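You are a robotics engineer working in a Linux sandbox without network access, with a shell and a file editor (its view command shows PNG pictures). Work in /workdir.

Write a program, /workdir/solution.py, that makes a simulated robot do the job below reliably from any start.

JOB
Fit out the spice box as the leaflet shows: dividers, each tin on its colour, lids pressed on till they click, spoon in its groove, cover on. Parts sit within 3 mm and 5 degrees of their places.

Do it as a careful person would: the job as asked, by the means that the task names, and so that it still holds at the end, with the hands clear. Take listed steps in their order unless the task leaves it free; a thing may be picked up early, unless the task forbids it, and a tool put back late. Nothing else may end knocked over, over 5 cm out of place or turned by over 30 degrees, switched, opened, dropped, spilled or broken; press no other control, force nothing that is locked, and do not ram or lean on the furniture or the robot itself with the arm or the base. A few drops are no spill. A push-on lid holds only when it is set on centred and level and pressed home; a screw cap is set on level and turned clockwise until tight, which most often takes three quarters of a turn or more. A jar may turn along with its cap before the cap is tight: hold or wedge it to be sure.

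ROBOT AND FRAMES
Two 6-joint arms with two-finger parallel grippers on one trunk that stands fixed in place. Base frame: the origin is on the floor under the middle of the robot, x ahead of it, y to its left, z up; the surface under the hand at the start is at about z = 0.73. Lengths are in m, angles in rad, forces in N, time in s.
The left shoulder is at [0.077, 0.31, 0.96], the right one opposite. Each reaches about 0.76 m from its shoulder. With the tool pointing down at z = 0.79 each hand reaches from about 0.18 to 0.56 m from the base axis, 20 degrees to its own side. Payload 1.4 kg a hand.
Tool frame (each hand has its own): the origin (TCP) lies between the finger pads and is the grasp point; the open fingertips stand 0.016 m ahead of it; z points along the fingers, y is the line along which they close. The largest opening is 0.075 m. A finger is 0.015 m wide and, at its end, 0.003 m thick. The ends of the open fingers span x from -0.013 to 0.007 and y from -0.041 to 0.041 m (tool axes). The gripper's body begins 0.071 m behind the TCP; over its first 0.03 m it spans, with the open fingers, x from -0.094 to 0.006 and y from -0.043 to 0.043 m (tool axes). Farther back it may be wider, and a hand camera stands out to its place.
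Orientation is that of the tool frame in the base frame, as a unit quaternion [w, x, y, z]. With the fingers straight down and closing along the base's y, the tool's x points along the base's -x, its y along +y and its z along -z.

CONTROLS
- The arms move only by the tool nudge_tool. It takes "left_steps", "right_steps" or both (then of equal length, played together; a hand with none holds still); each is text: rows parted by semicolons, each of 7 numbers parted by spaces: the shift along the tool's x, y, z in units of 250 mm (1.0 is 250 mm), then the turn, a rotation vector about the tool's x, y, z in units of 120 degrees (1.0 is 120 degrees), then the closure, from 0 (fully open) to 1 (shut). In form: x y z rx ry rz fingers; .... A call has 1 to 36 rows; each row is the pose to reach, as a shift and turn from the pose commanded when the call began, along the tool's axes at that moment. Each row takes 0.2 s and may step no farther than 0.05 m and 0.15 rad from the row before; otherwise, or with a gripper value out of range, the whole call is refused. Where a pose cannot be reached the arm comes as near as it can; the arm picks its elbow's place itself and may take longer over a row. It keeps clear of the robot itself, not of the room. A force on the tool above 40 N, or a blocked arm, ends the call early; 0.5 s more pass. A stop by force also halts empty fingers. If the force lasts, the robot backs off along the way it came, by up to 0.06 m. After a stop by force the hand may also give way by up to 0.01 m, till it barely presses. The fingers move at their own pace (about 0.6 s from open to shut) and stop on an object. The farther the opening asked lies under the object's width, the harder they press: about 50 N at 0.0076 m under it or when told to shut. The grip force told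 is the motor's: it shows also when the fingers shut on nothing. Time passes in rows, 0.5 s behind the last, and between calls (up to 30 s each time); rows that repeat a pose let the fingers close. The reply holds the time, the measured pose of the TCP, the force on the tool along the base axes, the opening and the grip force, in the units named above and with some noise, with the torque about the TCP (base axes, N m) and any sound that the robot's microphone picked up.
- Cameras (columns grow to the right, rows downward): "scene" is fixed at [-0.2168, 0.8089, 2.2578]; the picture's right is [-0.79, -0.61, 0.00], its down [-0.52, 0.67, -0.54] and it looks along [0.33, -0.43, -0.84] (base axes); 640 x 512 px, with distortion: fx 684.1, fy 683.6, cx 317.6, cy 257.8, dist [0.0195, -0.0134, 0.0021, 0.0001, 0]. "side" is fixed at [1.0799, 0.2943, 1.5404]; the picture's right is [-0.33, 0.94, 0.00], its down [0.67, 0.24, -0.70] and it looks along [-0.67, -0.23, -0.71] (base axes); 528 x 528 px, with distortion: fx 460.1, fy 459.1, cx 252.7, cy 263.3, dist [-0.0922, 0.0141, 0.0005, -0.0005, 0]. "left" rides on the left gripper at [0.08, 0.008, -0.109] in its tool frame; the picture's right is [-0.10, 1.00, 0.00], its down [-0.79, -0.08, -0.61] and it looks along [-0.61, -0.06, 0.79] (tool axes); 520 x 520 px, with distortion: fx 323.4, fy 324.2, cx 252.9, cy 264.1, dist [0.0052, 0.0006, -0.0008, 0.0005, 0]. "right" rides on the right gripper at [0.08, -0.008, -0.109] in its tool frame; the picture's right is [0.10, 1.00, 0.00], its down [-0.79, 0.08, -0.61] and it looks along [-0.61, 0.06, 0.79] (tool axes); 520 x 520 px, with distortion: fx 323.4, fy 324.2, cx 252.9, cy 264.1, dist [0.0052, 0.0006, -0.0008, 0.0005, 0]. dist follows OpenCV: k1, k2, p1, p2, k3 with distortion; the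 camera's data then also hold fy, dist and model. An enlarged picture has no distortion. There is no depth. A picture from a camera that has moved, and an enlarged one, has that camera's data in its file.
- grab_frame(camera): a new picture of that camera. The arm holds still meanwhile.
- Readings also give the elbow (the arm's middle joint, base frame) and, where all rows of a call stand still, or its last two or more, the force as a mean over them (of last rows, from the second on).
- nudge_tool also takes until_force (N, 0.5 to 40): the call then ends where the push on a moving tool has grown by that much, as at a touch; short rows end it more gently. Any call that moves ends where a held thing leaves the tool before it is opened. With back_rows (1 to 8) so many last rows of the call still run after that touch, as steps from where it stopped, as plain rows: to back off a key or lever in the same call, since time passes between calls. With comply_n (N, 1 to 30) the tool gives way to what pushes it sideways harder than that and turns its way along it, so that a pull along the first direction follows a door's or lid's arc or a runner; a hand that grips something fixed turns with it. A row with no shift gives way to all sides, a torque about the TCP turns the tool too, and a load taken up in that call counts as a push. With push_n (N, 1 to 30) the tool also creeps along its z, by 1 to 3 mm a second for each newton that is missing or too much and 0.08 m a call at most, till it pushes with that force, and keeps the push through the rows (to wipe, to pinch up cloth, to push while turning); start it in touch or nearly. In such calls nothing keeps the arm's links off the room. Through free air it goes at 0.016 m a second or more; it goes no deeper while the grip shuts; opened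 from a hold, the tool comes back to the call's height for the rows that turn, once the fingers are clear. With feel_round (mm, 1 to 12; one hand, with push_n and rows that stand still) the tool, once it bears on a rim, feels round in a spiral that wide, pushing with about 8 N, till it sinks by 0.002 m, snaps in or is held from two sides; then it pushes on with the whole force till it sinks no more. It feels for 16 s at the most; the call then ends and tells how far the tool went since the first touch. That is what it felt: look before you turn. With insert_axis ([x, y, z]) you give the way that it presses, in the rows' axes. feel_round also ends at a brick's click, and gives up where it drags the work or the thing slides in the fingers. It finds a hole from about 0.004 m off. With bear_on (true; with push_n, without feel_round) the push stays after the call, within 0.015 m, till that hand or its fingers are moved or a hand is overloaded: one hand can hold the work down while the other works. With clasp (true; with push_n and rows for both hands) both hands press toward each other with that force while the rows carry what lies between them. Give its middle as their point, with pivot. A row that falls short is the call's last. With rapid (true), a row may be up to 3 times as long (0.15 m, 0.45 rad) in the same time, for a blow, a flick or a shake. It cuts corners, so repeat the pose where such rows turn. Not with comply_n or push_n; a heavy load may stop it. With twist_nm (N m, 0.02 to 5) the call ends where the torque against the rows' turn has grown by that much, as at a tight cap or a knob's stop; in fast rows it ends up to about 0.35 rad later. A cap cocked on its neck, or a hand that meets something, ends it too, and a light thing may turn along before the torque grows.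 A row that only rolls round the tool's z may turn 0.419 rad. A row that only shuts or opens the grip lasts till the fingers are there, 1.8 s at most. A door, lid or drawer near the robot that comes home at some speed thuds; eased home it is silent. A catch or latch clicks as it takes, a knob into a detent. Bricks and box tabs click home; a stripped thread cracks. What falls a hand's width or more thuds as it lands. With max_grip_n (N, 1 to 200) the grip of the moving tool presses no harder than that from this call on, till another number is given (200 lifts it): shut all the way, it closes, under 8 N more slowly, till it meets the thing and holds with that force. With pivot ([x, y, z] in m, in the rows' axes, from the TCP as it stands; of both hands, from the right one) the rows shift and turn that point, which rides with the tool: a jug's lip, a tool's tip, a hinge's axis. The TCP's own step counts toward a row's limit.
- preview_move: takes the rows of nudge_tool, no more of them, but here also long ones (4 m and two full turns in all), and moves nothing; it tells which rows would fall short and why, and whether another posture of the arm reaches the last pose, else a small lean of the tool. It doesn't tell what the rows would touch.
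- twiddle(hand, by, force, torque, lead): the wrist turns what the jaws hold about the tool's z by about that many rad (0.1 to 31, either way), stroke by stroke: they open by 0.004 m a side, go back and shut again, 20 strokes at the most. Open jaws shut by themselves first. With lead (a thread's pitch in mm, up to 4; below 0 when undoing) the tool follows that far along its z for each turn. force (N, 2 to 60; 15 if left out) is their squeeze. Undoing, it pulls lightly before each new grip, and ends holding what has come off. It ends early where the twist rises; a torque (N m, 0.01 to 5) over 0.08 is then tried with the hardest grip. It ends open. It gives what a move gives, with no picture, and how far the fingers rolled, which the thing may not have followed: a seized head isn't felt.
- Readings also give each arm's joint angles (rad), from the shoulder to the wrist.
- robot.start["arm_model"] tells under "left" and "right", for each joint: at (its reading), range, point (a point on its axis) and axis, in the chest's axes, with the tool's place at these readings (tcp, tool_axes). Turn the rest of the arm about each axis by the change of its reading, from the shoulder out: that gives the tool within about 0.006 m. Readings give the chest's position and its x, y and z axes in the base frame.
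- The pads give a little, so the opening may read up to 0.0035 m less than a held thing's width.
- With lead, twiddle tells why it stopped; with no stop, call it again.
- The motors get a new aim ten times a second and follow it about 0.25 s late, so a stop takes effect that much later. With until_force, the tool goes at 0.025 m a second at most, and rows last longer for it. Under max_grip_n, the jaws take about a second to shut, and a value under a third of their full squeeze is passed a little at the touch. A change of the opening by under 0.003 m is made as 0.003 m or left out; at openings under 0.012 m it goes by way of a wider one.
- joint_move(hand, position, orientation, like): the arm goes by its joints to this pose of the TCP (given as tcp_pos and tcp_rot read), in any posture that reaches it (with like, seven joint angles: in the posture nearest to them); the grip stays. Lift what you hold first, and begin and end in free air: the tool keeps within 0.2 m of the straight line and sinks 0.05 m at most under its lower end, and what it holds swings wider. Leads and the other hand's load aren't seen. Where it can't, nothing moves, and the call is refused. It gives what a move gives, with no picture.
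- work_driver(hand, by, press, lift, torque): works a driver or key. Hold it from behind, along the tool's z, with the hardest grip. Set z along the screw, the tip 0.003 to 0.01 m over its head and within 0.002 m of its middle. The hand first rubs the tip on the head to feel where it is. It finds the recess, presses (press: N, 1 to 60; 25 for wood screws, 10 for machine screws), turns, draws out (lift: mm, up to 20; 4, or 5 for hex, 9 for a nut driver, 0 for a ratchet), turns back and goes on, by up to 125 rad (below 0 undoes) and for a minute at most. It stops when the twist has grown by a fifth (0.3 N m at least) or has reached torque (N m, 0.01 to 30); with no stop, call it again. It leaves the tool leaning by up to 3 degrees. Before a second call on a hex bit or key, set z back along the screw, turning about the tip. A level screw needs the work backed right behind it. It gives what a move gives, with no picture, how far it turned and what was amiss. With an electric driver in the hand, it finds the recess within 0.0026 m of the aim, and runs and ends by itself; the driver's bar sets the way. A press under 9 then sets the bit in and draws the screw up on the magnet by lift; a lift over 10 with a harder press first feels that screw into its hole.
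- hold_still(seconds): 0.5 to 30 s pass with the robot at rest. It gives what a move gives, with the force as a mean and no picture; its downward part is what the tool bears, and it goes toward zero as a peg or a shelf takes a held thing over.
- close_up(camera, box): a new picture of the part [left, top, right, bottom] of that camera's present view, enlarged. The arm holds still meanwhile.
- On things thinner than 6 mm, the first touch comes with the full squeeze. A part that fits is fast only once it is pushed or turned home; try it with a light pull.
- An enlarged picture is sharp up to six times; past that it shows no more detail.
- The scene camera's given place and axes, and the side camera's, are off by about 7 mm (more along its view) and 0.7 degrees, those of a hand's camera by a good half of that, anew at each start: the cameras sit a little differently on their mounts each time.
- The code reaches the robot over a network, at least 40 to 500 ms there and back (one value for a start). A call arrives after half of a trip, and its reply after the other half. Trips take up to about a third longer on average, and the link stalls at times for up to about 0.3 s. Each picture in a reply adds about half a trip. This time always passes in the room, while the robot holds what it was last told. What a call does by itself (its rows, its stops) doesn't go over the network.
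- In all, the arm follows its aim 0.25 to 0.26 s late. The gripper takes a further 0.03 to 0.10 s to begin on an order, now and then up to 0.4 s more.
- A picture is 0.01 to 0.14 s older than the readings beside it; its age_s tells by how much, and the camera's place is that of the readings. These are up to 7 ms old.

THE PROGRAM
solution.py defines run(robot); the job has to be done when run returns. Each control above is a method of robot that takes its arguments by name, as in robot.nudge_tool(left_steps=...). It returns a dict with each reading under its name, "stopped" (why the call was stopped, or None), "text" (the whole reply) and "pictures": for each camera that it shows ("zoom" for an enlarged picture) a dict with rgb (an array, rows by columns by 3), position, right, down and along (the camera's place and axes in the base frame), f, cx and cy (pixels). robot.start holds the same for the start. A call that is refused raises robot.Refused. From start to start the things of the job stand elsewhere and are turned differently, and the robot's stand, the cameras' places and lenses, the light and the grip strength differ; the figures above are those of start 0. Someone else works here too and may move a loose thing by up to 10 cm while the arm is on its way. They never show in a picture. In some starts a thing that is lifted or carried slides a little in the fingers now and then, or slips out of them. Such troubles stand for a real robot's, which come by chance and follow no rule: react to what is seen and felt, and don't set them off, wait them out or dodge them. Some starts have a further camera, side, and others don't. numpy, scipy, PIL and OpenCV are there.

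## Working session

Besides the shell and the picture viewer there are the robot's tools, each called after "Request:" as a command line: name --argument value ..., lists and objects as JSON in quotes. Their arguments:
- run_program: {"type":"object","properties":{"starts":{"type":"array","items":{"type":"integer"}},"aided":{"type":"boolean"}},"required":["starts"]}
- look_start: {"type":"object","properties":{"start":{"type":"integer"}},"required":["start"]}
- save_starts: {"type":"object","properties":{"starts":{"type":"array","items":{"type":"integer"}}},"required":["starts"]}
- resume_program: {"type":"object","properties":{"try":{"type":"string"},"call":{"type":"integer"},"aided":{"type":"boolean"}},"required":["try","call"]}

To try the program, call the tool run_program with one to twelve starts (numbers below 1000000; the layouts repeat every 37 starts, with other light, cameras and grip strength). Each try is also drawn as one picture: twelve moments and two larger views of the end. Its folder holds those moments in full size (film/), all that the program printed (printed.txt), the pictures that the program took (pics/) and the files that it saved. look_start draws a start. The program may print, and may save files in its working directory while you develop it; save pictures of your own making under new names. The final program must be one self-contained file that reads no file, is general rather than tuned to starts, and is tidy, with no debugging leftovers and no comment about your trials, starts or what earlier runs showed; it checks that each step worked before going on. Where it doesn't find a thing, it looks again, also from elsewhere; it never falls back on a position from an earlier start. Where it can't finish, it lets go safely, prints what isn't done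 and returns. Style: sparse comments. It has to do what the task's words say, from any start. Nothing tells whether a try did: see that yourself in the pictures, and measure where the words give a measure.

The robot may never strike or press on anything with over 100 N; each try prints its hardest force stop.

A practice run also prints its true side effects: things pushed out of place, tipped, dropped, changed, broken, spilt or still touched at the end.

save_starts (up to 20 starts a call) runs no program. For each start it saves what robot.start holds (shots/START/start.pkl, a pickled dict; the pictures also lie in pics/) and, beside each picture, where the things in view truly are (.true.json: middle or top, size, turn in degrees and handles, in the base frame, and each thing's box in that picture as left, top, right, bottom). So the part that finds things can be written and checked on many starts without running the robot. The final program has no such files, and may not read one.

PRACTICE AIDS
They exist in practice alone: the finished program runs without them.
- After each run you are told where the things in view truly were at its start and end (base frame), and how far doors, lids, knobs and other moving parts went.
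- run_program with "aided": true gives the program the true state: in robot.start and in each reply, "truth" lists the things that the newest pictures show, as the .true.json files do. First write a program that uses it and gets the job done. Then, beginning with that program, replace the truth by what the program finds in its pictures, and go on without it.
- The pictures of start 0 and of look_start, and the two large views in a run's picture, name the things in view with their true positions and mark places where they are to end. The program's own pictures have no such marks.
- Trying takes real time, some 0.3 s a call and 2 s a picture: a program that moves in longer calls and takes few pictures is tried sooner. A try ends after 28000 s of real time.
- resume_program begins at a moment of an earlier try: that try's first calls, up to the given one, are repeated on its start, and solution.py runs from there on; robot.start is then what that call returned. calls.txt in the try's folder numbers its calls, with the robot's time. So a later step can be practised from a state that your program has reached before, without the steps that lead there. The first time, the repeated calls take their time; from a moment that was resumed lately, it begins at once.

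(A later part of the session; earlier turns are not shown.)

```bash
cd /workdir && cat src/things.py src/shapes.py src/find.py
```

```text
from find import *  #dev

RESTING = [0.02, 0.02, 0.002, 0.004, 0.004, 0.3]


def turns(count, period=2 * np.pi):
    return np.arange(count) * period / count


# For each kind of thing that is not round: the turns at which to seek its pattern, and those that look alike in it.
SWEEPS = {"box": (turns(60), [0]), "rack": (turns(24, np.pi), turns(2)), "spoon": (turns(90), turns(2)),
          "cover": (turns(24, np.pi), turns(2, np.pi))}
INSET = {"box": 0.02, "rack": 0.02, "cover": 0.02, "spoon": 0.0025}


class Thing:
    """Something on the table, with its pose T while that is known, and its seat in the box if it has one."""

    def __init__(self, kind, shape, pattern=None, radius=0.024, symmetry=24, seat=None, name=None):
        self.kind, self.name, self.shape, self.pattern = kind, name or kind, shape, pattern
        self.radius, self.symmetry, self.seat = radius, turns(symmetry), seat
        self.T = self.last = self.tin = None
        self.done, self.fast, self.tries, self.riders = False, False, 0, {}

    def put(self, T):
        self.T = T
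        for rider, seat in self.riders.items():
            rider.put(None if T is None else T @ seat)

    def stand(self, T):
        """T without the tilt that the thing would not keep in a grip."""
        return upright(T, self.kind == "spoon")

    def carry(self, rider, T):
        self.riders[rider] = inv(self.T) @ T
        rider.put(T)

    def load(self, *without):
        """This thing and all that it carries."""
        return [self] + [t for rider in self.riders if rider not in without for t in rider.load()]

    def outline(self, *without):
        def parts(thing, T):
            return [(thing.shape, T)] + [p for r, seat in thing.riders.items() if r not in without for p in parts(r, T @ seat)]
        return Group(parts(self, np.eye(4)))


class World:
    """The things, where they stand, and the room that they leave."""

    def __init__(self):
        self.box = Thing("box", box_shape(), FRAME_PATTERN, 0.1, 1)
        self.rack = Thing("rack", rack_shape(), RACK_PATTERN, 0.055, 1)
        self.leaflet = Thing("leaflet", leaflet_shape(), LEAFLET_PATTERN, 0.2, 1)
        self.dividers = [Thing("divider", divider_shape(0.09, (-0.03, 0.03)), None, 0.09, 2, flat(0, 0), "long divider")]
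        self.dividers += [Thing("divider", divider_shape(0.06), None, 0.06, 2, flat(x, 0, 0, np.pi / 2), "short divider")
                          for x in (0.03, -0.03)]
        self.tins = [Thing("tin", tin_shape(colour), tin_pattern(colour), seat=flat(*at), name=f"{colour} tin")
                     for colour, at in SPOTS.items()]
        for tin, colour in zip(self.tins, SPOTS):
            tin.colour = colour
        self.lids = [Thing("lid", lid_shape(), LID_PATTERN) for _ in SPOTS]
        self.spoon = Thing("spoon", spoon_shape(), SPOON_PATTERN, 0.054, 1, flat(0, -0.079, 0.02))
        self.cover = Thing("cover", cover_shape(), COVER_PATTERN, 0.13, 2, flat(0, -0.01825, 0.02))
        self.rack.riders = {d: flat(0, y, 0.006) for d, y in zip(self.dividers, (0.034, 0, -0.034))}
        self.parts = [*self.dividers, *self.tins, *self.lids, self.spoon, self.cover]
        self.things = [self.box, self.leaflet, self.rack, *self.parts]
        self.wall, self.mishaps = AREA[2], []

    def todo(self):
        return [t for t in self.parts if not t.done]

    def take(self, thing):
        for t in self.things:
            t.riders.pop(thing, None)
        thing.put(None)

    def lose(self, thing):
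        if thing.T is not None:
            thing.last = thing.T[:3, 3]
        self.take(thing)

    def stow(self, thing, T):
        """Note that a thing stands at T in the box; a lid that is fast has taken its tin along."""
        if thing.fast:
            self.box.carry(thing.tin, T @ flat(0, 0, -NECK))
        (thing.tin or self.box).carry(thing, T)

    def offset(self, thing):
        return inv(self.box.T @ thing.seat) @ thing.T

    def placed(self, thing):
        """Whether a thing stands near enough to its seat; slots and the rim centre what is down in them."""
        X = self.offset(thing)
        turned = len(thing.symmetry) < 3 and abs(wrap(yaw_of(X), 2 * np.pi / len(thing.symmetry))) > 0.065
        near = 0.004 if thing.kind in ("divider", "cover") else min(0.0021 + 0.0001 * thing.tries, 0.0028)
        return not turned and np.hypot(*X[:2, 3]) < near

    def misgiving(self, T):
        """What speaks against a pose of the tool that is like one at which something went wrong."""
        cost = 0.0
        for bad in self.mishaps:
            X = inv(bad) @ T
            tips = (np.sum(X[:3, 3] ** 2) + 0.02 ** 2 * (1 - X[1, 1] ** 2)) / 0.009 ** 2
            cost += 0.5 * np.exp(-tips) * (1 + np.exp(-(3 - np.trace(X[:3, :3])) / 0.2 ** 2))
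        return cost

    def others(self, *these):
        return [t for t in self.things if t.T is not None and t not in these]

    def scene(self, *without):
        return [(t.shape, t.T) for t in self.others(self.leaflet, *without)]

    def around(self, thing, T):
        """Shapes and poses of what may hide a thing at T."""
        return [(t.shape, t.T) for t in self.others(self.leaflet, thing.tin, *thing.load())
                if np.linalg.norm(t.T[:2, 3] - T[:2, 3]) < t.radius + thing.radius + 0.1]

    def distance(self, P, things):
        gap = np.full(len(P), 1.0)
        for t in things:
            near = np.linalg.norm(P[:, :2] - t.T[:2, 3], axis=1) < 1.5 * t.radius + 0.09
            if near.any():
                gap[near] = np.minimum(gap[near], t.shape.distance(apply(inv(t.T), P[near])))
        return gap

    def clearance(self, P, room, *ignored):
        """The least gap between points, less the room that each wants, and anything around."""
        fixed = np.minimum(P[:, 1] - self.wall - 0.01, P[:, 2] - TABLE + 0.006)
        return float(np.min(np.minimum(fixed, self.distance(P, self.others(*ignored))) - room))

    def headroom(self, T):
        """The gap between a hand at T, with what it may hold, and the leaflet or the wall."""
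        P = apply(T, np.vstack([hand_points(0.075)[0][::3], lattice((-0.025,) * 3, (0.025, 0.025, 0.04), 0.03)]))
        leaflet = [] if self.leaflet.T is None else [self.leaflet]
        return float(min(self.distance(P, leaflet).min(), P[:, 1].min() - self.wall))

    def best_views(self, thing, T, views, count):
        def worth(view):
            P = apply(T, thing.shape.rows[::4, 0])
            seen = view.clear(view.project(P)) & (apply(inv(view.T), P)[:, 2] > 0.03)
            return seen.mean() ** 2 * unit(view.T[:3, 3] - T[:3, 3])[2] / np.linalg.norm(view.T[:3, 3] - T[:3, 3])
        return [v for v in sorted(views, key=worth, reverse=True)[:count] if worth(v) > 0.05]

    def fit(self, thing, T, view, within=0.012, turn=0.08):
        """Fit a thing that stands on the table to one view."""
        sigma = np.array(RESTING)
        if len(thing.symmetry) > 2:
            sigma[5], turn = 0.001, 0
        if thing is self.spoon:
            sigma[2:5] = 0.005, 0.1, 0.15
        return Fit([view], thing.outline(), T, sigma, self.around(thing, T), [within, within, 0, 0, 0, turn])

    def locate(self, thing, plan):
        """Find a thing in the plan's views; returns how sure that is, or 0 where it is not found."""
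        solid = self.others(thing, self.spoon, *self.dividers)

        def taken(xy):
            P = np.column_stack([xy, np.full(len(xy), TABLE + 0.005)])
            return (self.distance(P, solid) < INSET.get(thing.kind, 0.012)) | (xy[:, 1] < self.wall)

        yaws, doubts = SWEEPS.get(thing.kind, ((0.0,), (0.0,)))
        sure, places = 0.0, plan.seek(thing.pattern, yaws, 3, taken=taken)
        for score, x, y, yaw in places:
            for doubt in doubts if score > max(0.42, 0.8 * places[0][0]) else ():
                T = flat(x, y, TABLE + FLOOR * (thing is self.box), yaw + doubt)
                fits = [self.fit(thing, T, view, 0.018, 0.12) for view in self.best_views(thing, T, plan.views, 2)]
                fits = [f for f in fits if f.count > 12]
                if fits and score * np.mean([f.support for f in fits]) > sure:
                    sure, best = score * np.mean([f.support for f in fits]), max(fits, key=lambda f: f.support * f.count ** 0.5)
        thing.sure = sure  #dev
        if sure < 0.2:
            return 0.0
        thing.put(thing.stand(best.T))
        return sure

    def find_room(self, views):
        """Find the leaflet, and the wall where the table ends on the right."""
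        plan = Plan(views, (*AREA[:1], 0.95, -0.7, 0.6), 0.008, 0.25)
        _, x, y, yaw = plan.seek(LEAFLET_PATTERN, np.linspace(-0.6, 0.6, 31))[0]
        self.leaflet.put(flat(x, y, TABLE, yaw))
        rows = (plan.xy[:, 0, 0] > 0.3) & (plan.xy[:, 0, 0] < 0.7)
        wood = np.percentile(plan.layer("table", 0.0)[rows], 70, axis=0) > 0.5
        self.wall = plan.xy[0, np.argmax(wood), 1]
from fit import *  #dev
from tones import *  #dev

TABLE = 0.73
FLOOR = 0.01
NECK = 0.035
SPOTS = {"red": (0.06, 0.03), "yellow": (0.0, 0.03), "green": (-0.06, 0.03),
         "blue": (0.06, -0.03), "black": (0.0, -0.03), "purple": (-0.06, -0.03)}
FINGER = np.array([[6.3, 23.5, -52.4], [5.5, 7.7, -12.4], [5.4, 2.9, 15.2], [4.4, 0.5, 15.7],
                   [-6.1, 0.5, 15.7], [-18.9, 0.45, 1.25], [-54, 2.7, -38.6]]) / 1000


def finger_shape(opening):
    s = Shape()
    for side in (1, -1):
        V = ((FINGER + [0, opening / 2, 0]) * [1, side, 1])[::side]
        for a, b in zip(V, V[1:]):
            s.line(a, b, [1, 0, 0], [1, 0, 0], crease=LIGHTER, step=0.0012 if max(a[2], b[2]) > 0.01 else 0.003)
    return s


def gripper_parts(opening):
    """Convex sets of points, in the tool's frame, that hold the fingers and the gripper's body."""
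    parts = [np.array([[x, y, z] for x in (-0.09, 0.006) for y in (-0.05, 0.05) for z in (-0.069, -0.11)])]
    for side in (1, -1):
        V = np.vstack([FINGER, [[0.007, 0.002, -0.07], [0.007, 0.025, -0.07], [-0.07, 0.025, -0.07],
                                [-0.07, 0.002, -0.07], [0.0055, 0, -0.0124], [-0.031, 0, -0.0124]]])
        V = (V + [0, opening / 2, 0]) * [1, side, 1]
        parts += [V[V[:, 2] > -0.013], V[V[:, 2] < -0.012]]
    return parts


@functools.cache
def hand_points(opening):
    """Points on the hand in the tool's frame, and how much room each one wants."""
    z = np.r_[15.7, 13:-12:-3, -16:-71:-9] / 1000
    back = np.interp(-z, -FINGER[4:, 2], FINGER[4:, 0])
    thick = np.interp(-z, -FINGER[2::-1, 2], FINGER[2::-1, 1])
    finger = np.array([[0.0055 + (b - 0.0055) * s, opening / 2 + t * k, h]
                       for h, b, t in zip(z, back, thick) for s in np.linspace(0, 1, 5) for k in (0, 1)])
    body = np.vstack([lattice((-0.094, -0.045, -0.2), (0.006, 0.045, -0.071), 0.022),
                      lattice((0.03, -0.03, -0.15), (0.1, 0.03, -0.1), 0.022)])
    finger = np.vstack([finger, lattice((-0.08, opening / 2, -0.08), (0, opening / 2 + 0.022, -0.065), 0.022)])
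    P = np.vstack([finger, finger * [1, -1, 1], body])
    return P, np.clip(-0.1 * P[:, 2], 0, 0.01)


def lattice(low, high, step):
    axes = [np.linspace(a, b, int((b - a) / step + 1.5)) for a, b in zip(low, high)]
    return np.stack(np.meshgrid(*axes), -1).reshape(-1, len(axes))


def oblong(x0, x1, y0, y1):
    return np.array([[x0, y0], [x1, y0], [x1, y1], [x0, y1]])


def contrast(inside, outside):
    """The direction of the change in log colour from one material to another."""
    a, b, light = np.subtract(MATERIALS[outside][:3], MATERIALS[inside][:3])
    return unit([light + a, light, light + b])


def box_shape():
    """The box, from the middle of its six spots on its floor."""
    s = Shape()
    s.trust = 3
    for colour, at in SPOTS.items():
        s.ring(0.0227, 0, crease=contrast(colour, "table"), face="paint", at=at, n=28)
    s.trust = 1
    s.outline(oblong(-0.0878, 0.0878, -0.0578, 0.0578), 0, crease=-LIGHTER, face="paint")
    s.trust = 0.3
    s.outline(oblong(-0.0877, 0.0877, -0.0578, 0.0578), 0.028, rim=LIGHTER, crease=LIGHTER, face="mouth")
    s.outline(oblong(-0.0621, 0.0621, -0.0943, -0.064), 0.028, rim=ANY, crease=LIGHTER, face="mouth")
    lip, shoulder = oblong(-0.0932, 0.0932, -0.0998, 0.0632), oblong(-0.0994, 0.0994, -0.106, 0.0694)
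    s.outline(lip, 0.027, crease=-LIGHTER)
    s.trust = 0.6
    s.outline(lip, 0.0278, rim=LIGHTER, face="above slope")
    s.outline(shoulder, 0.02, rim=LIGHTER, crease=-LIGHTER, face="below slope")
    s.outline(shoulder, -FLOOR, rim=LIGHTER, face="foot")
    s.corners(shoulder, -FLOOR, 0.019, LIGHTER)
    for x0, x1, y0, y1, z in [(-93, -88, -99.5, 63, 27.5), (88, 93, -99.5, 63, 27.5),
                              (-93, 93, 58, 63, 27.5), (-93, 93, -64, -58, 27.5),
                              (-93, 93, -99.5, -94.5, 27.5), (-99, -93, -106, 69, 20),
                              (93, 99, -106, 69, 20), (-99, 99, 63, 69, 20),
                              (-99, 99, -106, -94.5, 20), (-99, 99, -106, 69, 0)]:
        s.block(np.array([x0, y0, -10]) / 1000, np.array([x1, y1, z]) / 1000)
    return s


def tin_shape(colour):
    s = Shape()
    label = LIGHTER if colour == "black" else contrast(colour, "table")
    s.ring(0.02367, 0.0075, crease=label, face="band", n=36)
    s.ring(0.02367, 0.0315, crease=-label, face="band", n=36)
    s.walls.append((0.02367, 0.008, 0.03, label))
    s.ring(0.0212, 0.042, crease=LIGHTER, rim=-LIGHTER, face="mouth")
    s.ring(0.02236, 0.042, rim=ANY, crease=ANY)
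    s.drums += [(0.022, 0, 0.0417), (0.0234, 0, 0.0345)]
    return s


def lid_shape():
    s = Shape()
    s.ring(0.02456, 0.0085, rim=WARMER, crease=-LIGHTER, n=80)
    s.ring(0.00715, 0.0233, rim=LIGHTER, n=24)
    s.ring(0.006, 0.0085, rim=LIGHTER, face="foot", n=16)
    s.walls.append((0.00715, 0.018, 0.023, LIGHTER))
    s.drums += [(0.0056, 0.008, 0.017), (0.007, 0.017, 0.023), (0.0245, 0, 0.0082)]
    return s


def divider_shape(half, notches=()):
    """A divider, from the middle of its lower edge."""
    s = Shape()
    ends = [-half, *(x + dx for x in notches for dx in (-0.003, 0.003)), half]
    for x0, x1 in zip(ends[::2], ends[1::2]):
        s.outline(oblong(x0 + 0.0002, x1 - 0.0002, -0.0024, 0.0024), 0.0258, rim=ANY, crease=-LIGHTER, step=0.0015)
    s.outline(oblong(-half, half, -0.0024, 0.0024), 0.0002, rim=ANY, face="foot", step=0.003)
    s.block((-half + 0.0005, -0.0021, 0.0005), (half - 0.0005, 0.0021, 0.0255))
    return s


def rack_shape():
    s = Shape()
    s.outline(oblong(-0.054, 0.054, -0.0475, 0.0475), 0.006, rim=contrast("brown", "table"))
    for x0, x1 in ((-0.0475, -0.0365), (0.0365, 0.0475)):
        for y0, y1 in ((-0.0475, -0.0375), (-0.0305, -0.0035), (0.0035, 0.0305), (0.0375, 0.0475)):
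            s.outline(oblong(x0, x1, y0, y1), 0.016, crease=-LIGHTER, rim=ANY)
            s.block((x0 + 0.001, y0 + 0.001, 0), (x1 - 0.001, y1 - 0.001, 0.015))
    s.block((-0.053, -0.0465, 0), (0.053, 0.0465, 0.005))
    return s


def spoon_shape():
    """The spoon, from the middle of its length, with its bowl toward +x."""
    s = Shape()
    handle = [[0.023, 0.00237, 0.0034], [-0.0538, 0.00424, 0.0025], [-0.0538, -0.00424, 0.0025], [0.023, -0.00237, 0.0034]]
    for a, b in zip(handle, handle[1:]):
        s.line(a, b, crease=WARMER, step=0.002)
    a = np.linspace(-2.8, 2.8, 36)
    s.add(np.column_stack([0.0383 + 0.0152 * np.cos(a), 0.01055 * np.sin(a), 0.0062 + 0 * a]),
          unit(np.column_stack([-0.0152 * np.sin(a), 0.01055 * np.cos(a), 0 * a])), UP, UP, SKIP, WARMER)
    s.block((-0.054, -0.004, 0), (0.023, 0.004, 0.002))
    s.block((0.025, -0.009, 0), (0.052, 0.009, 0.003))
    return s


def cover_shape():
    s = Shape()
    foot, gold = oblong(-0.0995, 0.0995, -0.08775, 0.08775), contrast("brass", "brown")
    s.outline(foot, 0, rim=LIGHTER, face="foot")
    s.corners(foot, 0, 0.049, LIGHTER)
    s.outline(oblong(-0.0991, 0.0991, -0.08735, 0.08735), 0.05, rim=LIGHTER)
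    s.outline(oblong(-0.088, 0.088, -0.07625, 0.07625), 0.05, crease=gold, face="paint")
    s.outline(oblong(-0.0858, 0.0858, -0.07405, 0.07405), 0.05, crease=-gold, face="paint")
    s.ring(0.0141, 0.0517, crease=gold, face="paint", n=24)
    s.ring(0.0098, 0.0746, rim=ANY, n=24)
    s.drums += [(0.007, 0.05, 0.066), (0.0108, 0.066, 0.0725)]
    s.block((-0.099, -0.087, 0), (0.099, 0.087, 0.0495))
    return s


def leaflet_shape():
    """The leaning leaflet and its stand as steps, from the middle of its lower edge."""
    s = Shape()
    for z in np.arange(0, 0.26, 0.02):
        s.block((0.577 * z, -0.215, 0), (0.25, 0.215, z + 0.02))
    return s
from shapes import *  #dev

AREA = (0.12, 0.86, -0.52, 0.62)


def patch(x0, x1, y0, y1, step):
    return lattice((x0, y0), (x1, y1), step)


def disc(r1, step, r0=0.0):
    P = patch(-r1, r1, -r1, r1, step)
    return P[(np.hypot(*P.T) <= r1 * 1.01) & (np.hypot(*P.T) >= r0)]


class Plan:
    """Views laid onto level planes and averaged, where patterns of materials can be sought."""

    def __init__(self, views, area=AREA, cell=0.004, edge=0.19):
        self.views, self.cell, self.edge = views, cell, int(edge / cell) + 1
        xs, ys = (np.arange(a - self.edge * cell, b + self.edge * cell, cell) for a, b in (area[:2], area[2:]))
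        self.xy = np.stack(np.meshgrid(xs, ys, indexing="ij"), -1)
        self.planes, self.layers = {}, {}

    def plane(self, view, height, radius=0):
        """The cells that a view sees at this height, their pixels and their weights."""
        P = np.insert(self.xy.reshape(-1, 2), 2, TABLE + height, 1)
        level = unit(view.T[:3, 3] - P) * [1, 1, 0]
        X = apply(inv(view.T), P + radius * unit(level))
        uv = view.pixels(X)
        cells = np.flatnonzero(view.clear(uv) & (X[:, 2] > 0.03))
        weight = np.clip(0.4 / np.linalg.norm(X[cells], axis=1), 0, 1) ** 2
        if radius:
            weight *= np.clip(3 * np.linalg.norm(level[cells], axis=1) - 0.6, 0, 1)
        return cells.astype(np.int32), (np.rint(uv[cells]) @ [1, view.w]).astype(np.int32), weight.astype(np.float32)

    def layer(self, material, z):
        """How like the material things look at height z; at (z, r), on the near side of an upright drum."""
        if z not in self.planes:
            self.planes[z] = [self.plane(view, *np.atleast_1d(z)) for view in self.views]
        if (material, z) not in self.layers:
            total, seen = (np.full(self.xy.size // 2, prior, np.float32) for prior in (0.015, 0.05))
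            for view, (cells, pixels, weight) in zip(self.views, self.planes[z]):
                total[cells] += weight * likeness(view, material, pixels)
                seen[cells] += weight
            self.layers[material, z] = (total / seen).reshape(self.xy.shape[:2])
        return self.layers[material, z]

    def scores(self, pattern, yaw=0.0):
        b, (n, m) = self.edge, self.xy.shape[:2]
        score = np.ones((n - 2 * b, m - 2 * b), np.float32)
        for material, z, points, weight in pattern:
            layer, total = self.layer(material, z), np.zeros_like(score)
            for i, j in np.rint(points @ rot(UP * yaw)[:2, :2].T / self.cell).astype(int):
                total += layer[b + i:n - b + i, b + j:m - b + j]
            score *= (total / len(points) * 0.95 + 0.05) ** weight
        return score

    def bare(self):
        """The places where the table shows nothing but its wood."""
        return self.xy[self.layer("bare", 0.0) > 0.55]

    def seek(self, pattern, yaws=(0.0,), count=1, apart=0.04, taken=None):
        """The best places for a pattern, as (score, x, y, yaw); taken(xy) tells which are ruled out."""
        stack = np.array([self.scores(pattern, yaw) for yaw in yaws])
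        best, turn, found = stack.max(0), stack.argmax(0), []
        xy = self.xy[self.edge:-self.edge, self.edge:-self.edge]
        if taken:
            best[taken(xy.reshape(-1, 2)).reshape(best.shape)] = -9
        for _ in range(count):
            at = np.unravel_index(np.argmax(best), best.shape)
            found.append((float(best[at]), *xy[at], yaws[turn[at]]))
            best[np.linalg.norm(xy - xy[at], axis=2) < apart] = -9
        return found


def bars(half, ys, step=0.008):
    return np.vstack([patch(-half, half, y, y, step) for y in ys])


def border(x, y, step):
    return np.vstack([bars(x, (-y, y), step), bars(y, (-x, x), step)[:, ::-1]])


BOX_PATTERN = ([(colour, FLOOR, disc(0.014, 0.014) + at, 0.08) for colour, at in SPOTS.items()]
               + [("felt", 0.028, bars(0.05, (-0.085, -0.073), 0.012), 0.25),
                  ("brown", 0.034, border(0.093, 0.0815, 0.015) - [0, 0.0185], 0.27)])
FRAME_PATTERN = [("felt", 0.028, bars(0.05, (-0.085, -0.073), 0.012), 0.35),
                 ("brown", 0.034, border(0.093, 0.0815, 0.015) - [0, 0.0185], 0.4),
                 ("table", 0.03, border(0.125, 0.113, 0.03) - [0, 0.0185], 0.25)]
LID_PATTERN = [("steel", 0.008, disc(0.02, 0.004, 0.014), 0.5), ("knob", 0.018, disc(0.004, 0.004), 0.3),
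               ("table", 0.008, disc(0.04, 0.008, 0.033), 0.2)]
RACK_PATTERN = [("brown", 0.008, bars(0.048, [-0.017]), 0.25), ("brown", 0.008, bars(0.048, [0.017]), 0.25),
                ("table", 0.028, bars(0.048, (-0.034, 0, 0.034)), 0.2), ("table", 0.008, border(0.072, 0.068, 0.016), 0.3)]
COVER_PATTERN = [("brown", 0.051, border(0.094, 0.082, 0.024), 0.4), ("brass", 0.064, disc(0.006, 0.004), 0.3),
                 ("table", 0.051, border(0.108, 0.098, 0.024), 0.3)]
SPOON_PATTERN = [("steel", 0.008, patch(-0.048, 0.02, 0, 0, 0.004), 0.3), ("steel", 0.008, disc(0.007, 0.004) + [0.038, 0], 0.3),
                 ("table", 0.008, patch(-0.048, 0.016, 0.014, 0.014, 0.008), 0.2),
                 ("table", 0.008, patch(-0.048, 0.016, -0.014, -0.014, 0.008), 0.2)]
LEAFLET_PATTERN = [("paper", 0.012, patch(0.007, 0.007, -0.2, 0.2, 0.016), 0.3),
                   ("paper", 0.05, np.array([[0.029, y] for y in (-0.195, -0.17, -0.03, 0.025, 0.17, 0.195)]), 0.3),
                   ("table", 0.0, patch(-0.008, -0.008, -0.2, 0.2, 0.016), 0.2),
                   ("table", 0.012, np.array([[x, y] for x in (0, 0.016) for y in (-0.23, 0.23)]), 0.2)]


def tin_pattern(colour):
    return [(FILLINGS[colour], 0.035, disc(0.012, 0.004), 0.4), (colour, (0.019, 0.0237), disc(0.004, 0.004), 0.4),
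            ("table", 0.035, disc(0.048, 0.008, 0.04), 0.2)]
```

```bash
cd /workdir && cat src/arm.py src/kin.py src/grasps.py
```

```text
from kin import *  #dev
from shapes import *  #dev

OPEN = 0.075
ROW = np.array([0.25] * 3 + [np.radians(120)] * 3)
MASSES = np.array([0, 1.4, 0.98, 0.46, 0.35, 0.7])
# Errors of an arm: six joint zeros, the give of four joints under load, and the place and tilt of its foot.
ERROR_MEAN = np.r_[np.radians([0, 0.26, -0.77, 0.3, 0, 0, 0.05, 0.13, 0.54, 1]), 0.002, -0.001, -0.0027, 0, -0.0145]
ERROR_SPREAD = np.r_[np.radians([0.5, 0.25, 0.3, 2.5, 2, 2.5, 0.02, 0.07, 0.1, 0.2]), 0.012, 0.004, 0.002, 0.004, 0.006]
# How far each joint may rest from its aim, held by friction.
PLAY = np.radians([0.15, 0.25, 0.3, 0.48, 0.5, 0.53])

# The plate that carries the arms.
PLATE = np.array([[-0.3, -0.46, 0.79], [0.15, 0.46, 0.86]])
# How far each joint gives under a torque, per N m.
GIVE = np.radians([0.15, 0.22, 0.32, 6.0, 6.4, 5.7])


class Trouble(Exception):
    pass


class Missing(Trouble):
    def __init__(self, thing):
        super().__init__(f"the {thing.name} is not where it was")
        self.thing = thing


def raised(T, height):
    return frame(UP * height) @ T


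class Link:
    """The robot, with its latest readings."""

    def __init__(self, robot):
        self.robot, self.last, self.sounds = robot, robot.start, ""

    def call(self, control, **arguments):
        try:
            reply = getattr(self.robot, control)(**arguments)
        except self.robot.Refused as refusal:
            raise Trouble(f"{control} was refused: {refusal}")
        if "left_tcp_pos" in reply:
            self.last = reply
        self.sounds += str(reply.get("heard") or "")
        return reply


class Arm:
    """One arm. Poses are true poses of the TCP unless they are called told."""

    def __init__(self, link, name):
        self.link, self.name = link, name
        self.chain = Chain(link.last, name)
        self.mount = MOUNT[name]
        self.errors = ERROR_MEAN.copy()
        self.aim, self.unsure = self.told(), False
        self.lens, self.skew, self.holding = None, np.eye(4), 0
        self.closure = float(np.clip(1 - self.reading("opening") / OPEN, 0, 1))

    def reading(self, what):
        return self.link.last[f"{self.name}_{what}"]

    def told(self):
        return frame(self.reading("tcp_pos"), from_quat(self.reading("tcp_rot")))

    def sensitivity(self, told):
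        """The tool's shift and turn, in base axes, for each of the arm's errors."""
        q = self.chain.joints(told)
        P, A, T = self.chain.axes(q)
        centres = np.array([P[0], (P[1] + P[2]) / 2, (P[2] + P[3]) / 2, (P[3] + P[4]) / 2, P[5],
                            apply(T, [-0.03, 0, -0.11])])
        torque = [A[i] @ np.cross(MASSES[i:] @ (centres[i:] - P[i]), -9.81 * UP) for i in range(1, 5)]
        J = np.vstack([np.cross(A, T[:3, 3] - P).T, A.T])
        tilt = np.vstack([np.cross(np.eye(3)[:2], T[:3, 3] - P[0]).T, np.eye(3)[:, :2]])
        return q, np.hstack([J, J[:, 1:5] * torque, np.eye(6)[:, :3], tilt]), np.array(torque)

    def true(self, told):
        q, _, torque = self.sensitivity(told)
        e, foot = self.errors, frame(self.chain.point[0])
        bent = q + e[:6] + np.r_[0, e[6:10] * torque, 0]
        mounting = self.skew @ foot @ twist(np.r_[e[10:], 0]) @ inv(foot)
        return mounting @ self.chain.fk(bent) @ inv(self.chain.fk(q)) @ told

    def order(self, T):
        told = T
        for _ in range(3):
            told = told @ inv(self.true(told)) @ T
        return told

    def pose(self):
        return self.true(self.told())

    def posture(self, T):
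        foot = frame(self.chain.point[0])
        return self.chain.joints(foot @ inv(foot @ twist(np.r_[self.errors[10:], 0])) @ T)

    def slack(self, T):
        q = self.posture(T)
        return min(self.chain.slack(q - self.errors[:6]), self.chain.slack(q) + 0.05)

    def span(self, T):
        """How far T is from the shoulder, seen from above."""
        return float(np.linalg.norm(T[:2, 3] - self.chain.base))

    def reaches(self, T, margin=0.06):
        return self.slack(T) > margin

    def berth(self, T, P):
        """The gap that the motors reckon between these points of the hand and the robot's plate or shoulder."""
        if T[0, 3] > 0.32:
            return 0.05
        P = apply(self.chain.fk(self.posture(T) - self.errors[:6]), P)
        shoulder = np.maximum(np.linalg.norm(P[:, :2] - self.chain.base, axis=1) - 0.045, PLATE[1, 2] - P[:, 2])
        return float(np.minimum(np.maximum(PLATE[0] - P, P - PLATE[1]).max(1), shoulder).min())

    def within_reach(self, T):
        """T, drawn in toward the shoulder or pushed out as far as it takes to reach it."""
        out = np.r_[unit(T[:2, 3] - self.chain.base), 0]
        for shift in np.r_[0, np.outer(np.arange(0.005, 0.2, 0.005), [-1, 1]).ravel()]:
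            if self.reaches(frame(out * shift) @ T):
                return frame(out * shift) @ T
        return None

    def nearest(self, T):
        T = self.within_reach(T)
        if T is None:
            raise Trouble(f"a pose is out of the {self.name} arm's reach")
        return T

    def route(self, A, B, step=0.035):
        """Poses from A to B that turn about the vertical as far as they can, so that a load stays upright."""
        w, _, _, z = to_quat(B[:3, :3] @ A[:3, :3].T)
        turn = wrap(2 * np.arctan2(z, w))
        for turn in (turn, turn - 2 * np.pi * np.sign(turn)):
            rest = rotvec(A[:3, :3].T @ rot(-UP * turn) @ B[:3, :3])
            n = int(max(np.linalg.norm(B[:3, 3] - A[:3, 3]) / step, (abs(turn) + np.linalg.norm(rest)) / 0.13)) + 1
            path = [frame(A[:3, 3] + (B[:3, 3] - A[:3, 3]) * s, rot(UP * turn * s) @ A[:3, :3] @ rot(rest * s))
                    for s in np.arange(1, n) / n]
            path = [T if self.reaches(T, 0.02) else self.within_reach(T) for T in path]
            if all(T is not None for T in path):
                return path + [B]
        raise Trouble(f"the {self.name} arm finds no way")

    def send(self, aims):
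        """Play told poses as rows."""
        rows = [self.aim]
        for T in aims:
            d = untwist(inv(rows[-1]) @ T)
            n = int(max(np.linalg.norm(d[:3]) / 0.045, np.linalg.norm(d[3:]) / 0.145)) + 1
            rows += [rows[-1] @ twist(d * k / n) for k in range(1, n + 1)]
        for first in range(1, len(rows), 36):
            part = rows[first:first + 36]
            text = "; ".join(" ".join(f"{v:.5f}" for v in [*untwist(inv(self.aim) @ T) / ROW, self.closure])
                             for T in part)
            reply = self.link.call("nudge_tool", **{f"{self.name}_steps": text})
            self.aim, short = part[-1], reply["stopped"] or "out of reach" in reply["text"]
            if short:
                __import__("devkit").note("SHORT", reply["text"].split("\n")[0][:200])  #dev
                self.aim, self.unsure = self.told(), True
            if self.reading("opening") < self.holding:
                raise Trouble(f"the {self.name} hand has lost its hold")
            if reply["stopped"]:
                raise Trouble(reply["stopped"])
            if short:
                return

    def follow(self, path):
        self.send([self.order(T) for T in path])

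    def move(self, T, step=0.035, rest=2):
        self.follow(self.route(self.true(self.aim), T, step) + [T] * rest)

    def sync(self):
        """In free air, give the aim anew where a stop or a push has left it unknown."""
        if self.unsure:
            with contextlib.suppress(Trouble):
                self.link.call("joint_move", hand=self.name, position=self.aim[:3, 3].tolist(),
                               orientation=to_quat(self.aim[:3, :3]), like=self.reading("joint angles"))
                self.unsure = False

    def shaken(self, aims, sizes):
        """Told poses with every joint swung to and fro by so many times its play."""
        swing = PLAY * [1, 0.6, -0.6, 1, 1, 1]
        return [self.chain.fk(self.chain.joints(T) + swing * size * (-1) ** (k // 2))
                for k, (T, size) in enumerate(zip(aims, sizes))]

    def wrist_turns(self, point, shift, yaw=0.0):
        """Turns of the three wrist joints that shift a point of the tool sideways and turn it about the vertical."""
        J = self.chain.jacobian(self.chain.joints(self.aim))
        J[:3] += np.cross(J[3:].T, self.aim[:3, :3] @ point).T
        return np.r_[0, 0, 0, np.linalg.solve(J[[0, 1, 5], 3:], np.r_[shift[:2], yaw])]

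    def wiggle(self, aims, point, axes, sizes):
        """Go through told poses while the wrist sways a point along two level axes and about the vertical."""
        k = np.arange(1, len(aims) + 1)
        turns = np.array([self.wrist_turns(point, axes[:3, 0]), self.wrist_turns(point, axes[:3, 1]),
                          self.wrist_turns(point, 0 * UP, 1)])
        waves = np.sin(2 * np.pi * np.outer(k, [1 / 4.3, 1 / 8, 1 / 5.5])) * sizes @ turns
        fade = np.minimum((len(aims) - k) / 6, 1)
        self.send([self.chain.fk(self.chain.joints(T) + w * f) for T, w, f in zip(aims, waves, fade)])

    def line(self, shift, step):
        n = int(np.linalg.norm(shift) / step) + 1
        return [frame(shift * k / n) @ self.aim for k in range(1, n + 1)]

    def slide(self, shift, step=0.004):
        self.send(self.line(np.asarray(shift, float), step))

    def lag(self, T):
        """T, moved out by as much as the hand trails inward on its way down."""
        return frame(0.0016 * np.r_[unit(T[:2, 3] - self.chain.base), 0]) @ T

    def descend(self, T, height):
        """Come down on T from this height, with the joints freed of their friction and their lag made up for."""
        top = self.nearest(raised(T, height))
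        path = [self.order(P) for P in self.route(self.true(self.aim), top, 0.015)]
        path += self.shaken([path[-1]] * 9, np.linspace(2.5, 0, 9))
        self.send(path + [self.order(self.lag(P)) for P in self.route(top, T, 0.005)])

    def trim(self, T, point=(0, 0, 0), level=0.0007, upright=np.inf, tries=6):
        """Bring a point of the tool to where T has it: sideways by the light wrist joints, in height by the shoulder."""
        last = np.zeros(6)
        for attempt in range(tries + 1):
            now = self.pose()
            miss = np.r_[apply(T, point) - apply(now, point), rotvec(T[:3, :3] @ now[:3, :3].T)[2]]
            high = abs(miss[2]) > upright
            if attempt == tries or (np.hypot(*miss[:2]) < level and abs(miss[3]) < 6 * level and not high):
                return miss
            q, aim = np.array(self.reading("joint angles"))[JOINTS], self.chain.joints(self.aim)
            J = self.chain.jacobian(q)
            J[:3] += np.cross(J[3:].T, now[:3, :3] @ point).T
            rows, joints = ([0, 1, 2, 3], [1, 3, 4, 5]) if high else ([0, 1, 3], [3, 4, 5])
            turn = np.zeros(6)
            turn[joints] = np.clip(np.linalg.solve(J[[0, 1, 2, 5]][np.ix_(rows, joints)], miss[rows]), -0.03, 0.03)
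            way = np.sign(turn) * (np.abs(turn) > 0.001)
            ahead = np.where(way == last, np.clip(way * (aim - q), 0.8 * PLAY, 2 * PLAY), 0.8 * PLAY)
            goal, last = np.where(way != 0, q + turn + way * ahead, aim), np.where(way != 0, way, last)
            self.send([self.chain.fk(aim + (goal - aim) * s) for s in (0.6, 1)])

    def pressing(self, aim, point, force):
        """The aim that makes a point of the tool, at rest under this aim, press straight down with this force."""
        q = self.chain.joints(aim)
        J = self.chain.jacobian(q)
        return self.chain.fk(q - GIVE * force * (J[2] + np.cross(J[3:].T, aim[:3, :3] @ point)[:, 2]))

    def grip(self, opening):
        self.closure = float(np.clip(1 - opening / OPEN, 0, 1))
        self.send([self.aim] * 2)

    def look(self, box=None):
        if box is None:
            view = self.lens = View(self.link.call("grab_frame", camera=self.name)["pictures"][self.name])
        else:
            view = View(self.link.call("close_up", camera=self.name, box=box)["pictures"]["zoom"])
        view.arm, view.opening = self, self.reading("opening")
        self.place(view)
        return view

    def zoom(self, P):
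        """An enlarged picture of the points P."""
        uv = self.lens.pixels(apply(inv(self.pose() @ self.mount), P))
        half = np.clip(np.ptp(uv, axis=0).max() / 2 + 4, 44, 250)
        centre = np.clip((uv.min(0) + uv.max(0)) / 2, half, self.lens.w - half)
        return self.look([int(v) for v in (*(centre - half), *(centre + half))])

    def place(self, view):
        """Give a view its true pose and mark what the gripper hides."""
        view.tool = self.true(view.told @ inv(MOUNT[self.name]))
        view.T = view.tool @ self.mount
        view.blocked[:] = 0
        for part in gripper_parts(view.opening):
            view.block(apply(view.tool, part), 0.02)
from core import *  #dev

MOUNT = {"left": twist([0.08, 0.00796, -0.11, -0.49665, -0.54731, 1.60136]),
         "right": twist([0.08, -0.00796, -0.11, -0.53415, -0.4831, 1.41528])}
JOINTS = [0, 1, 3, 4, 5, 6]
STRETCHED = np.array([0, np.pi / 2, 0, 0, np.pi / 2, 0])
DOWN = np.diag([-1.0, 1.0, -1.0])


def pointing(yaw, lean=0.0):
    """Tool axes with the camera looking toward yaw and the fingers leaning that way."""
    return rot(UP * yaw) @ rot([0, -lean, 0]) @ DOWN


class Chain:
    """One arm's kinematics as its motors know them."""

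    def __init__(self, start, name):
        m = start["arm_model"][name]
        chest = np.round(start["chest position"], 3)
        self.at = np.array(m["at"])[JOINTS]
        self.range = np.array(m["range"])[JOINTS]
        self.point = np.array(m["point"])[JOINTS] + chest
        self.axis = unit(np.array(m["axis"])[JOINTS])
        self.tip = frame(np.array(m["tcp"]) + chest, orthonormal(np.array(m["tool_axes"]).T))
        links = self.links(STRETCHED)
        self.point = np.array([apply(T, p) for T, p in zip(links, self.point)])
        self.axis = np.round([T[:3, :3] @ a for T, a in zip(links, self.axis)])
        tip = links[-1] @ self.tip
        self.tip, self.at = frame(tip[:3, 3], np.round(tip[:3, :3])), STRETCHED
        self.base = self.point[0, :2].copy()
        self.wrist = apply(inv(self.tip), [self.point[4, 0], self.point[5, 1], self.point[5, 2]])

    def links(self, q):
        T, out = np.eye(4), []
        for p, a, turn in zip(self.point, self.axis, q - self.at):
            R = rot(a * turn)
            T = T @ frame(p - R @ p, R)
            out.append(T)
        return out

    def fk(self, q):
        return self.links(q)[-1] @ self.tip

    def axes(self, q):
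        links = self.links(q)
        return (np.array([apply(T, p) for T, p in zip(links, self.point)]),
                np.array([T[:3, :3] @ a for T, a in zip(links, self.axis)]), links[-1] @ self.tip)

    def jacobian(self, q):
        P, A, T = self.axes(q)
        return np.vstack([np.cross(A, T[:3, 3] - P).T, A.T])

    def joints(self, T):
        P = self.point
        W = apply(T, self.wrist)
        az = np.arctan2(W[1] - P[0, 1], W[0] - P[0, 0])
        R = rot(-UP * az) @ T[:3, :3]
        pitch, side = np.arctan2(-R[2, 2], R[0, 2]), np.arcsin(np.clip(R[1, 2], -1, 1))
        hand = P[4, 0] - P[3, 0]
        x = np.hypot(*(W[:2] - P[0, :2])) - (P[1, 0] - P[0, 0]) - hand * np.cos(pitch)
        z = W[2] - P[1, 2] + hand * np.sin(pitch)
        a, fore = P[2, 0] - P[1, 0], P[3] - P[2]
        b = np.hypot(fore[0], fore[2])
        c = np.clip((x * x + z * z - a * a - b * b) / (2 * a * b), -1, 1)
        bend = np.arccos(c)
        upper = np.arctan2(-z, x) - np.arctan2(b * np.sin(bend), a + b * c)
        elbow = bend + np.arctan2(fore[2], fore[0])
        rest = (rot([0, pitch, 0]) @ rot(UP * side)).T @ R @ self.tip[:3, :3].T
        roll = np.arctan2(rest[2, 1], rest[1, 1])
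        return STRETCHED + [az * self.axis[0, 2], upper, elbow, wrap(pitch - upper - elbow),
                            side * self.axis[4, 2], roll * self.axis[5, 0]]

    def slack(self, q):
        """How far the joints are from a limit, or the elbow from being straight."""
        return min(*(q - self.range[:, 0]), *(self.range[:, 1] - q), self.bend(q) / 4)

    def bend(self, q):
        fore = self.point[3] - self.point[2]
        return q[2] - np.arctan2(fore[2], fore[0])
from arm import *  #dev
from things import *  #dev
from plan0 import *  #dev

LEANS = np.radians(np.arange(-30, 56, 5))
TIP = np.array([0, 0, 0.0157])


class Grasp:
    """The tool's pose in a thing's frame, with the thing's width there and the opening to come with."""

    def __init__(self, T, width=0.0, wide=0.0, cost=0.0):
        self.T, self.width, self.wide, self.loose, self.cost = T, width, wide, min(width + 0.008, wide), cost
        self.lean = np.arccos(-T[2, 2])


def pinch(x, foot, yaw, lean, width, wide, cost=0.0):
    """A grasp at x along the thing, with the fingertips' lowest corner at the height foot."""
    R = pointing(yaw, lean)
    height = foot + 0.0052 * np.cos(lean) + 0.0055 * abs(np.sin(lean))
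    cost += 4 * lean ** 2 + 30 * max(abs(lean) - 0.45, 0) ** 2
    return Grasp(frame([x, 0, height] - R @ [0, 0, 0.0105], R), width, wide, cost)


def grasps_for(thing):
    if thing.kind == "divider":
        best = 0.072 - thing.radius
        return [pinch(x, 0.004, 0, lean, 0.005, 0.019, 25 * abs(x - best) + 4 * lean ** 2) for lean in LEANS[2:-4]
                for x in best + np.arange(-0.05, 0.021, 0.01) if abs(x) < 0.7 * thing.radius]
    if thing.kind == "tin":
        return [pinch(0, 0.0305, 0, lean, 0.047, 0.066) for lean in LEANS]
    if thing.kind == "lid":
        return [pinch(0, 0.0112, 0, lean, 0.0143, 0.032) for lean in LEANS]
    if thing.kind == "spoon":
        return [pinch(x, 0, yaw, lean, 0.006, 0.022, 20 * abs(x - 0.005))
                for x in (-0.015, -0.005, 0.005, 0.015) for yaw in turns(2) for lean in LEANS[:-3]]
    return [pinch(0, 0.0555, yaw, lean, 0.0224, 0.045, 4 * lean ** 2) for yaw in turns(18) for lean in LEANS[3:-4]]


def strokes(arm, thing):
    """Ways to draw a thing nearer with the shut fingers: the fingertips' place, the tool's axes, the shift, the cost.

    The box is drawn from behind its near wall; a lid is swept along by its knob, sideways and inward.
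    """
    out = np.r_[unit(thing.T[:2, 3] - arm.chain.base), 0]
    bearing = np.arctan2(out[1], out[0])
    if thing.kind == "box":
        inner = -thing.T[:2, :2].T @ out[:2]
        point = apply(thing.T, np.r_[inner * np.min([0.073, 0.043] / np.abs(inner)), 0.014])
        return [(point, pointing(bearing, lean), -length * out, lean - 40 * length)
                for lean in (0.2, 0.3, 0.4) for length in (0.045, 0.035)]
    found = []
    for side, lean, skew in itertools.product((1, -1), (0.8, 0.9, 1.0, 1.1, 1.2), np.arange(-0.1, 1.25, 0.05)):
        yaw = bearing + side * skew
        point = thing.T[:3, 3] + rot(UP * yaw) @ [0.007, -side * 0.019, 0.017]
        R = pointing(yaw, lean) @ rot(UP * side * np.pi / 2)
        for length in (0.03, 0.045, 0.06):
            way = rot(UP * (yaw + side * 0.14)) @ [0, side * length, 0]
            gain = arm.span(thing.T) - arm.span(frame(way) @ thing.T)
            found.append((point, R, way, lean - 200 * gain))
    return found


def stroke_effort(world, arm, thing, T, way):
    """What speaks against a stroke of the hand from T, and against the thing's way before it."""
    (P, room), others = hand_points(0.0), world.others(thing)
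    outline = apply(thing.T, thing.shape.rows[::3, 0]) * [1, 1, 0] + UP * (TABLE + 0.002)
    cost = strain(arm, T, 0.02) + strain(arm, frame(way) @ T, 0.02) + world.misgiving(T)
    for share in (1, 0, 0.5) if np.isfinite(cost) else ():
        gap = world.clearance(apply(frame(way * share) @ T, P), room, thing)
        free = min(world.distance(outline + way * share, others).min(), (outline + way)[:, 1].min() - world.wall - 0.01)
        if gap < 0.002 or share and free < 0.002:
            return np.inf
        cost += 50 * (max(0.008 - gap, 0) + max(0.008 - free, 0))
    return cost


def lookouts(world, arm, point):
    """Two poses from which an arm sees this point of the table from different sides."""
    bearing, found = np.arctan2(*(point[:2] - arm.chain.base)[::-1]), []
    for side in (0.45, -0.45):
        poses = [gazing(arm, point, pointing(bearing + side * share, lean), 0.33)
                 for lean in sorted(np.arange(-0.4, 0.8, 0.1), key=abs) for share in (1, 0.4)]
        found += [T for T in poses if T[2, 3] > TABLE + 0.14 and T[0, 3] > 0.22 and world.headroom(T) > 0.03
                  and strain(arm, T, 0) < 0.5][:1]
    return found


def strain(arm, T, care):
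    """What speaks against the posture that holds the tool at T; infinite where it is out of reach."""
    idle = PARK["right" if arm.name == "left" else "left"]
    if np.linalg.norm(apply(T, [[0, 0, 0], [0.08, 0, -0.11], [0, 0, -0.2]])[:, :2] - idle[:2], axis=1).min() < 0.2:
        return np.inf
    slack = arm.slack(T)
    if slack > 0.05:
        slack = min(slack, arm.slack(raised(T, 0.03)) + 0.02)
    if slack < 0.05:
        return np.inf
    q = arm.posture(T)
    bend = 2 * np.arccos(min(np.cos(arm.chain.bend(q) / 2) + 0.012, 0.997))
    return 30 * max(0.2 - slack, 0) ** 2 + 0.05 * q[5] ** 2 + care * (1 / np.sin(min(bend, np.pi / 2)) - 1) ** 2


def efforts(world, arm, thing, grasps, T, placing):
    """For each grasp of a thing at T: the least cost, and the pose in which the hand then has the thing.

    Near the robot, a flat thing may be rolled a little in taking it.
    """
    rolls = (0, -0.08, 0.08, -0.16, 0.16) if thing.kind in ("divider", "spoon") and T[0, 3] < 0.3 and not placing else (0,)
    stances = [(20 * roll ** 2, thing.stand(T) @ frame(R=rot(UP * yaw) @ rot([roll, 0, 0])))
               for yaw in thing.symmetry for roll in rolls]
    found = []
    for grasp in grasps:
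        P, room = hand_points(grasp.loose if placing else grasp.wide)
        best = (np.inf, None)
        for cost, S in sorted(((c + strain(arm, S @ grasp.T, 2.0 if placing else 0.4), S) for c, S in stances),
                              key=lambda s: s[0]):
            if cost >= best[0]:
                break
            gap, berth = world.clearance(apply(S @ grasp.T, P), room, thing), arm.berth(S @ grasp.T, P)
            if gap > 0.001 and berth > -0.005:
                cost += 150 * max(0.005 - gap, 0) + 120 * max(0.018 - berth, 0) + world.misgiving(S @ grasp.T)
                best = min(best, (cost, S), key=lambda b: b[0])
        found.append(best)
    return found


class Trip:
    """The cheapest way for one arm to bring a thing from one pose to another, given the efforts at both."""

    def __init__(self, arm, thing, grasps, picks, places, care=1.0):
        costs = [care * g.cost + a[0] + b[0] for g, a, b in zip(grasps, picks, places)]
        k = int(np.argmin(costs))
        self.arm, self.thing, self.cost, self.grasp = arm, thing, costs[k], grasps[k]
        self.source, self.target, self.final, self.inside = picks[k][1], places[k][1], False, False

    def goal(self, height=0.0, offset=np.eye(4)):
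        """The tool's pose that holds the thing so high over its seat."""
        return raised(self.box.T @ self.seat @ offset @ inv(self.held), height)
```

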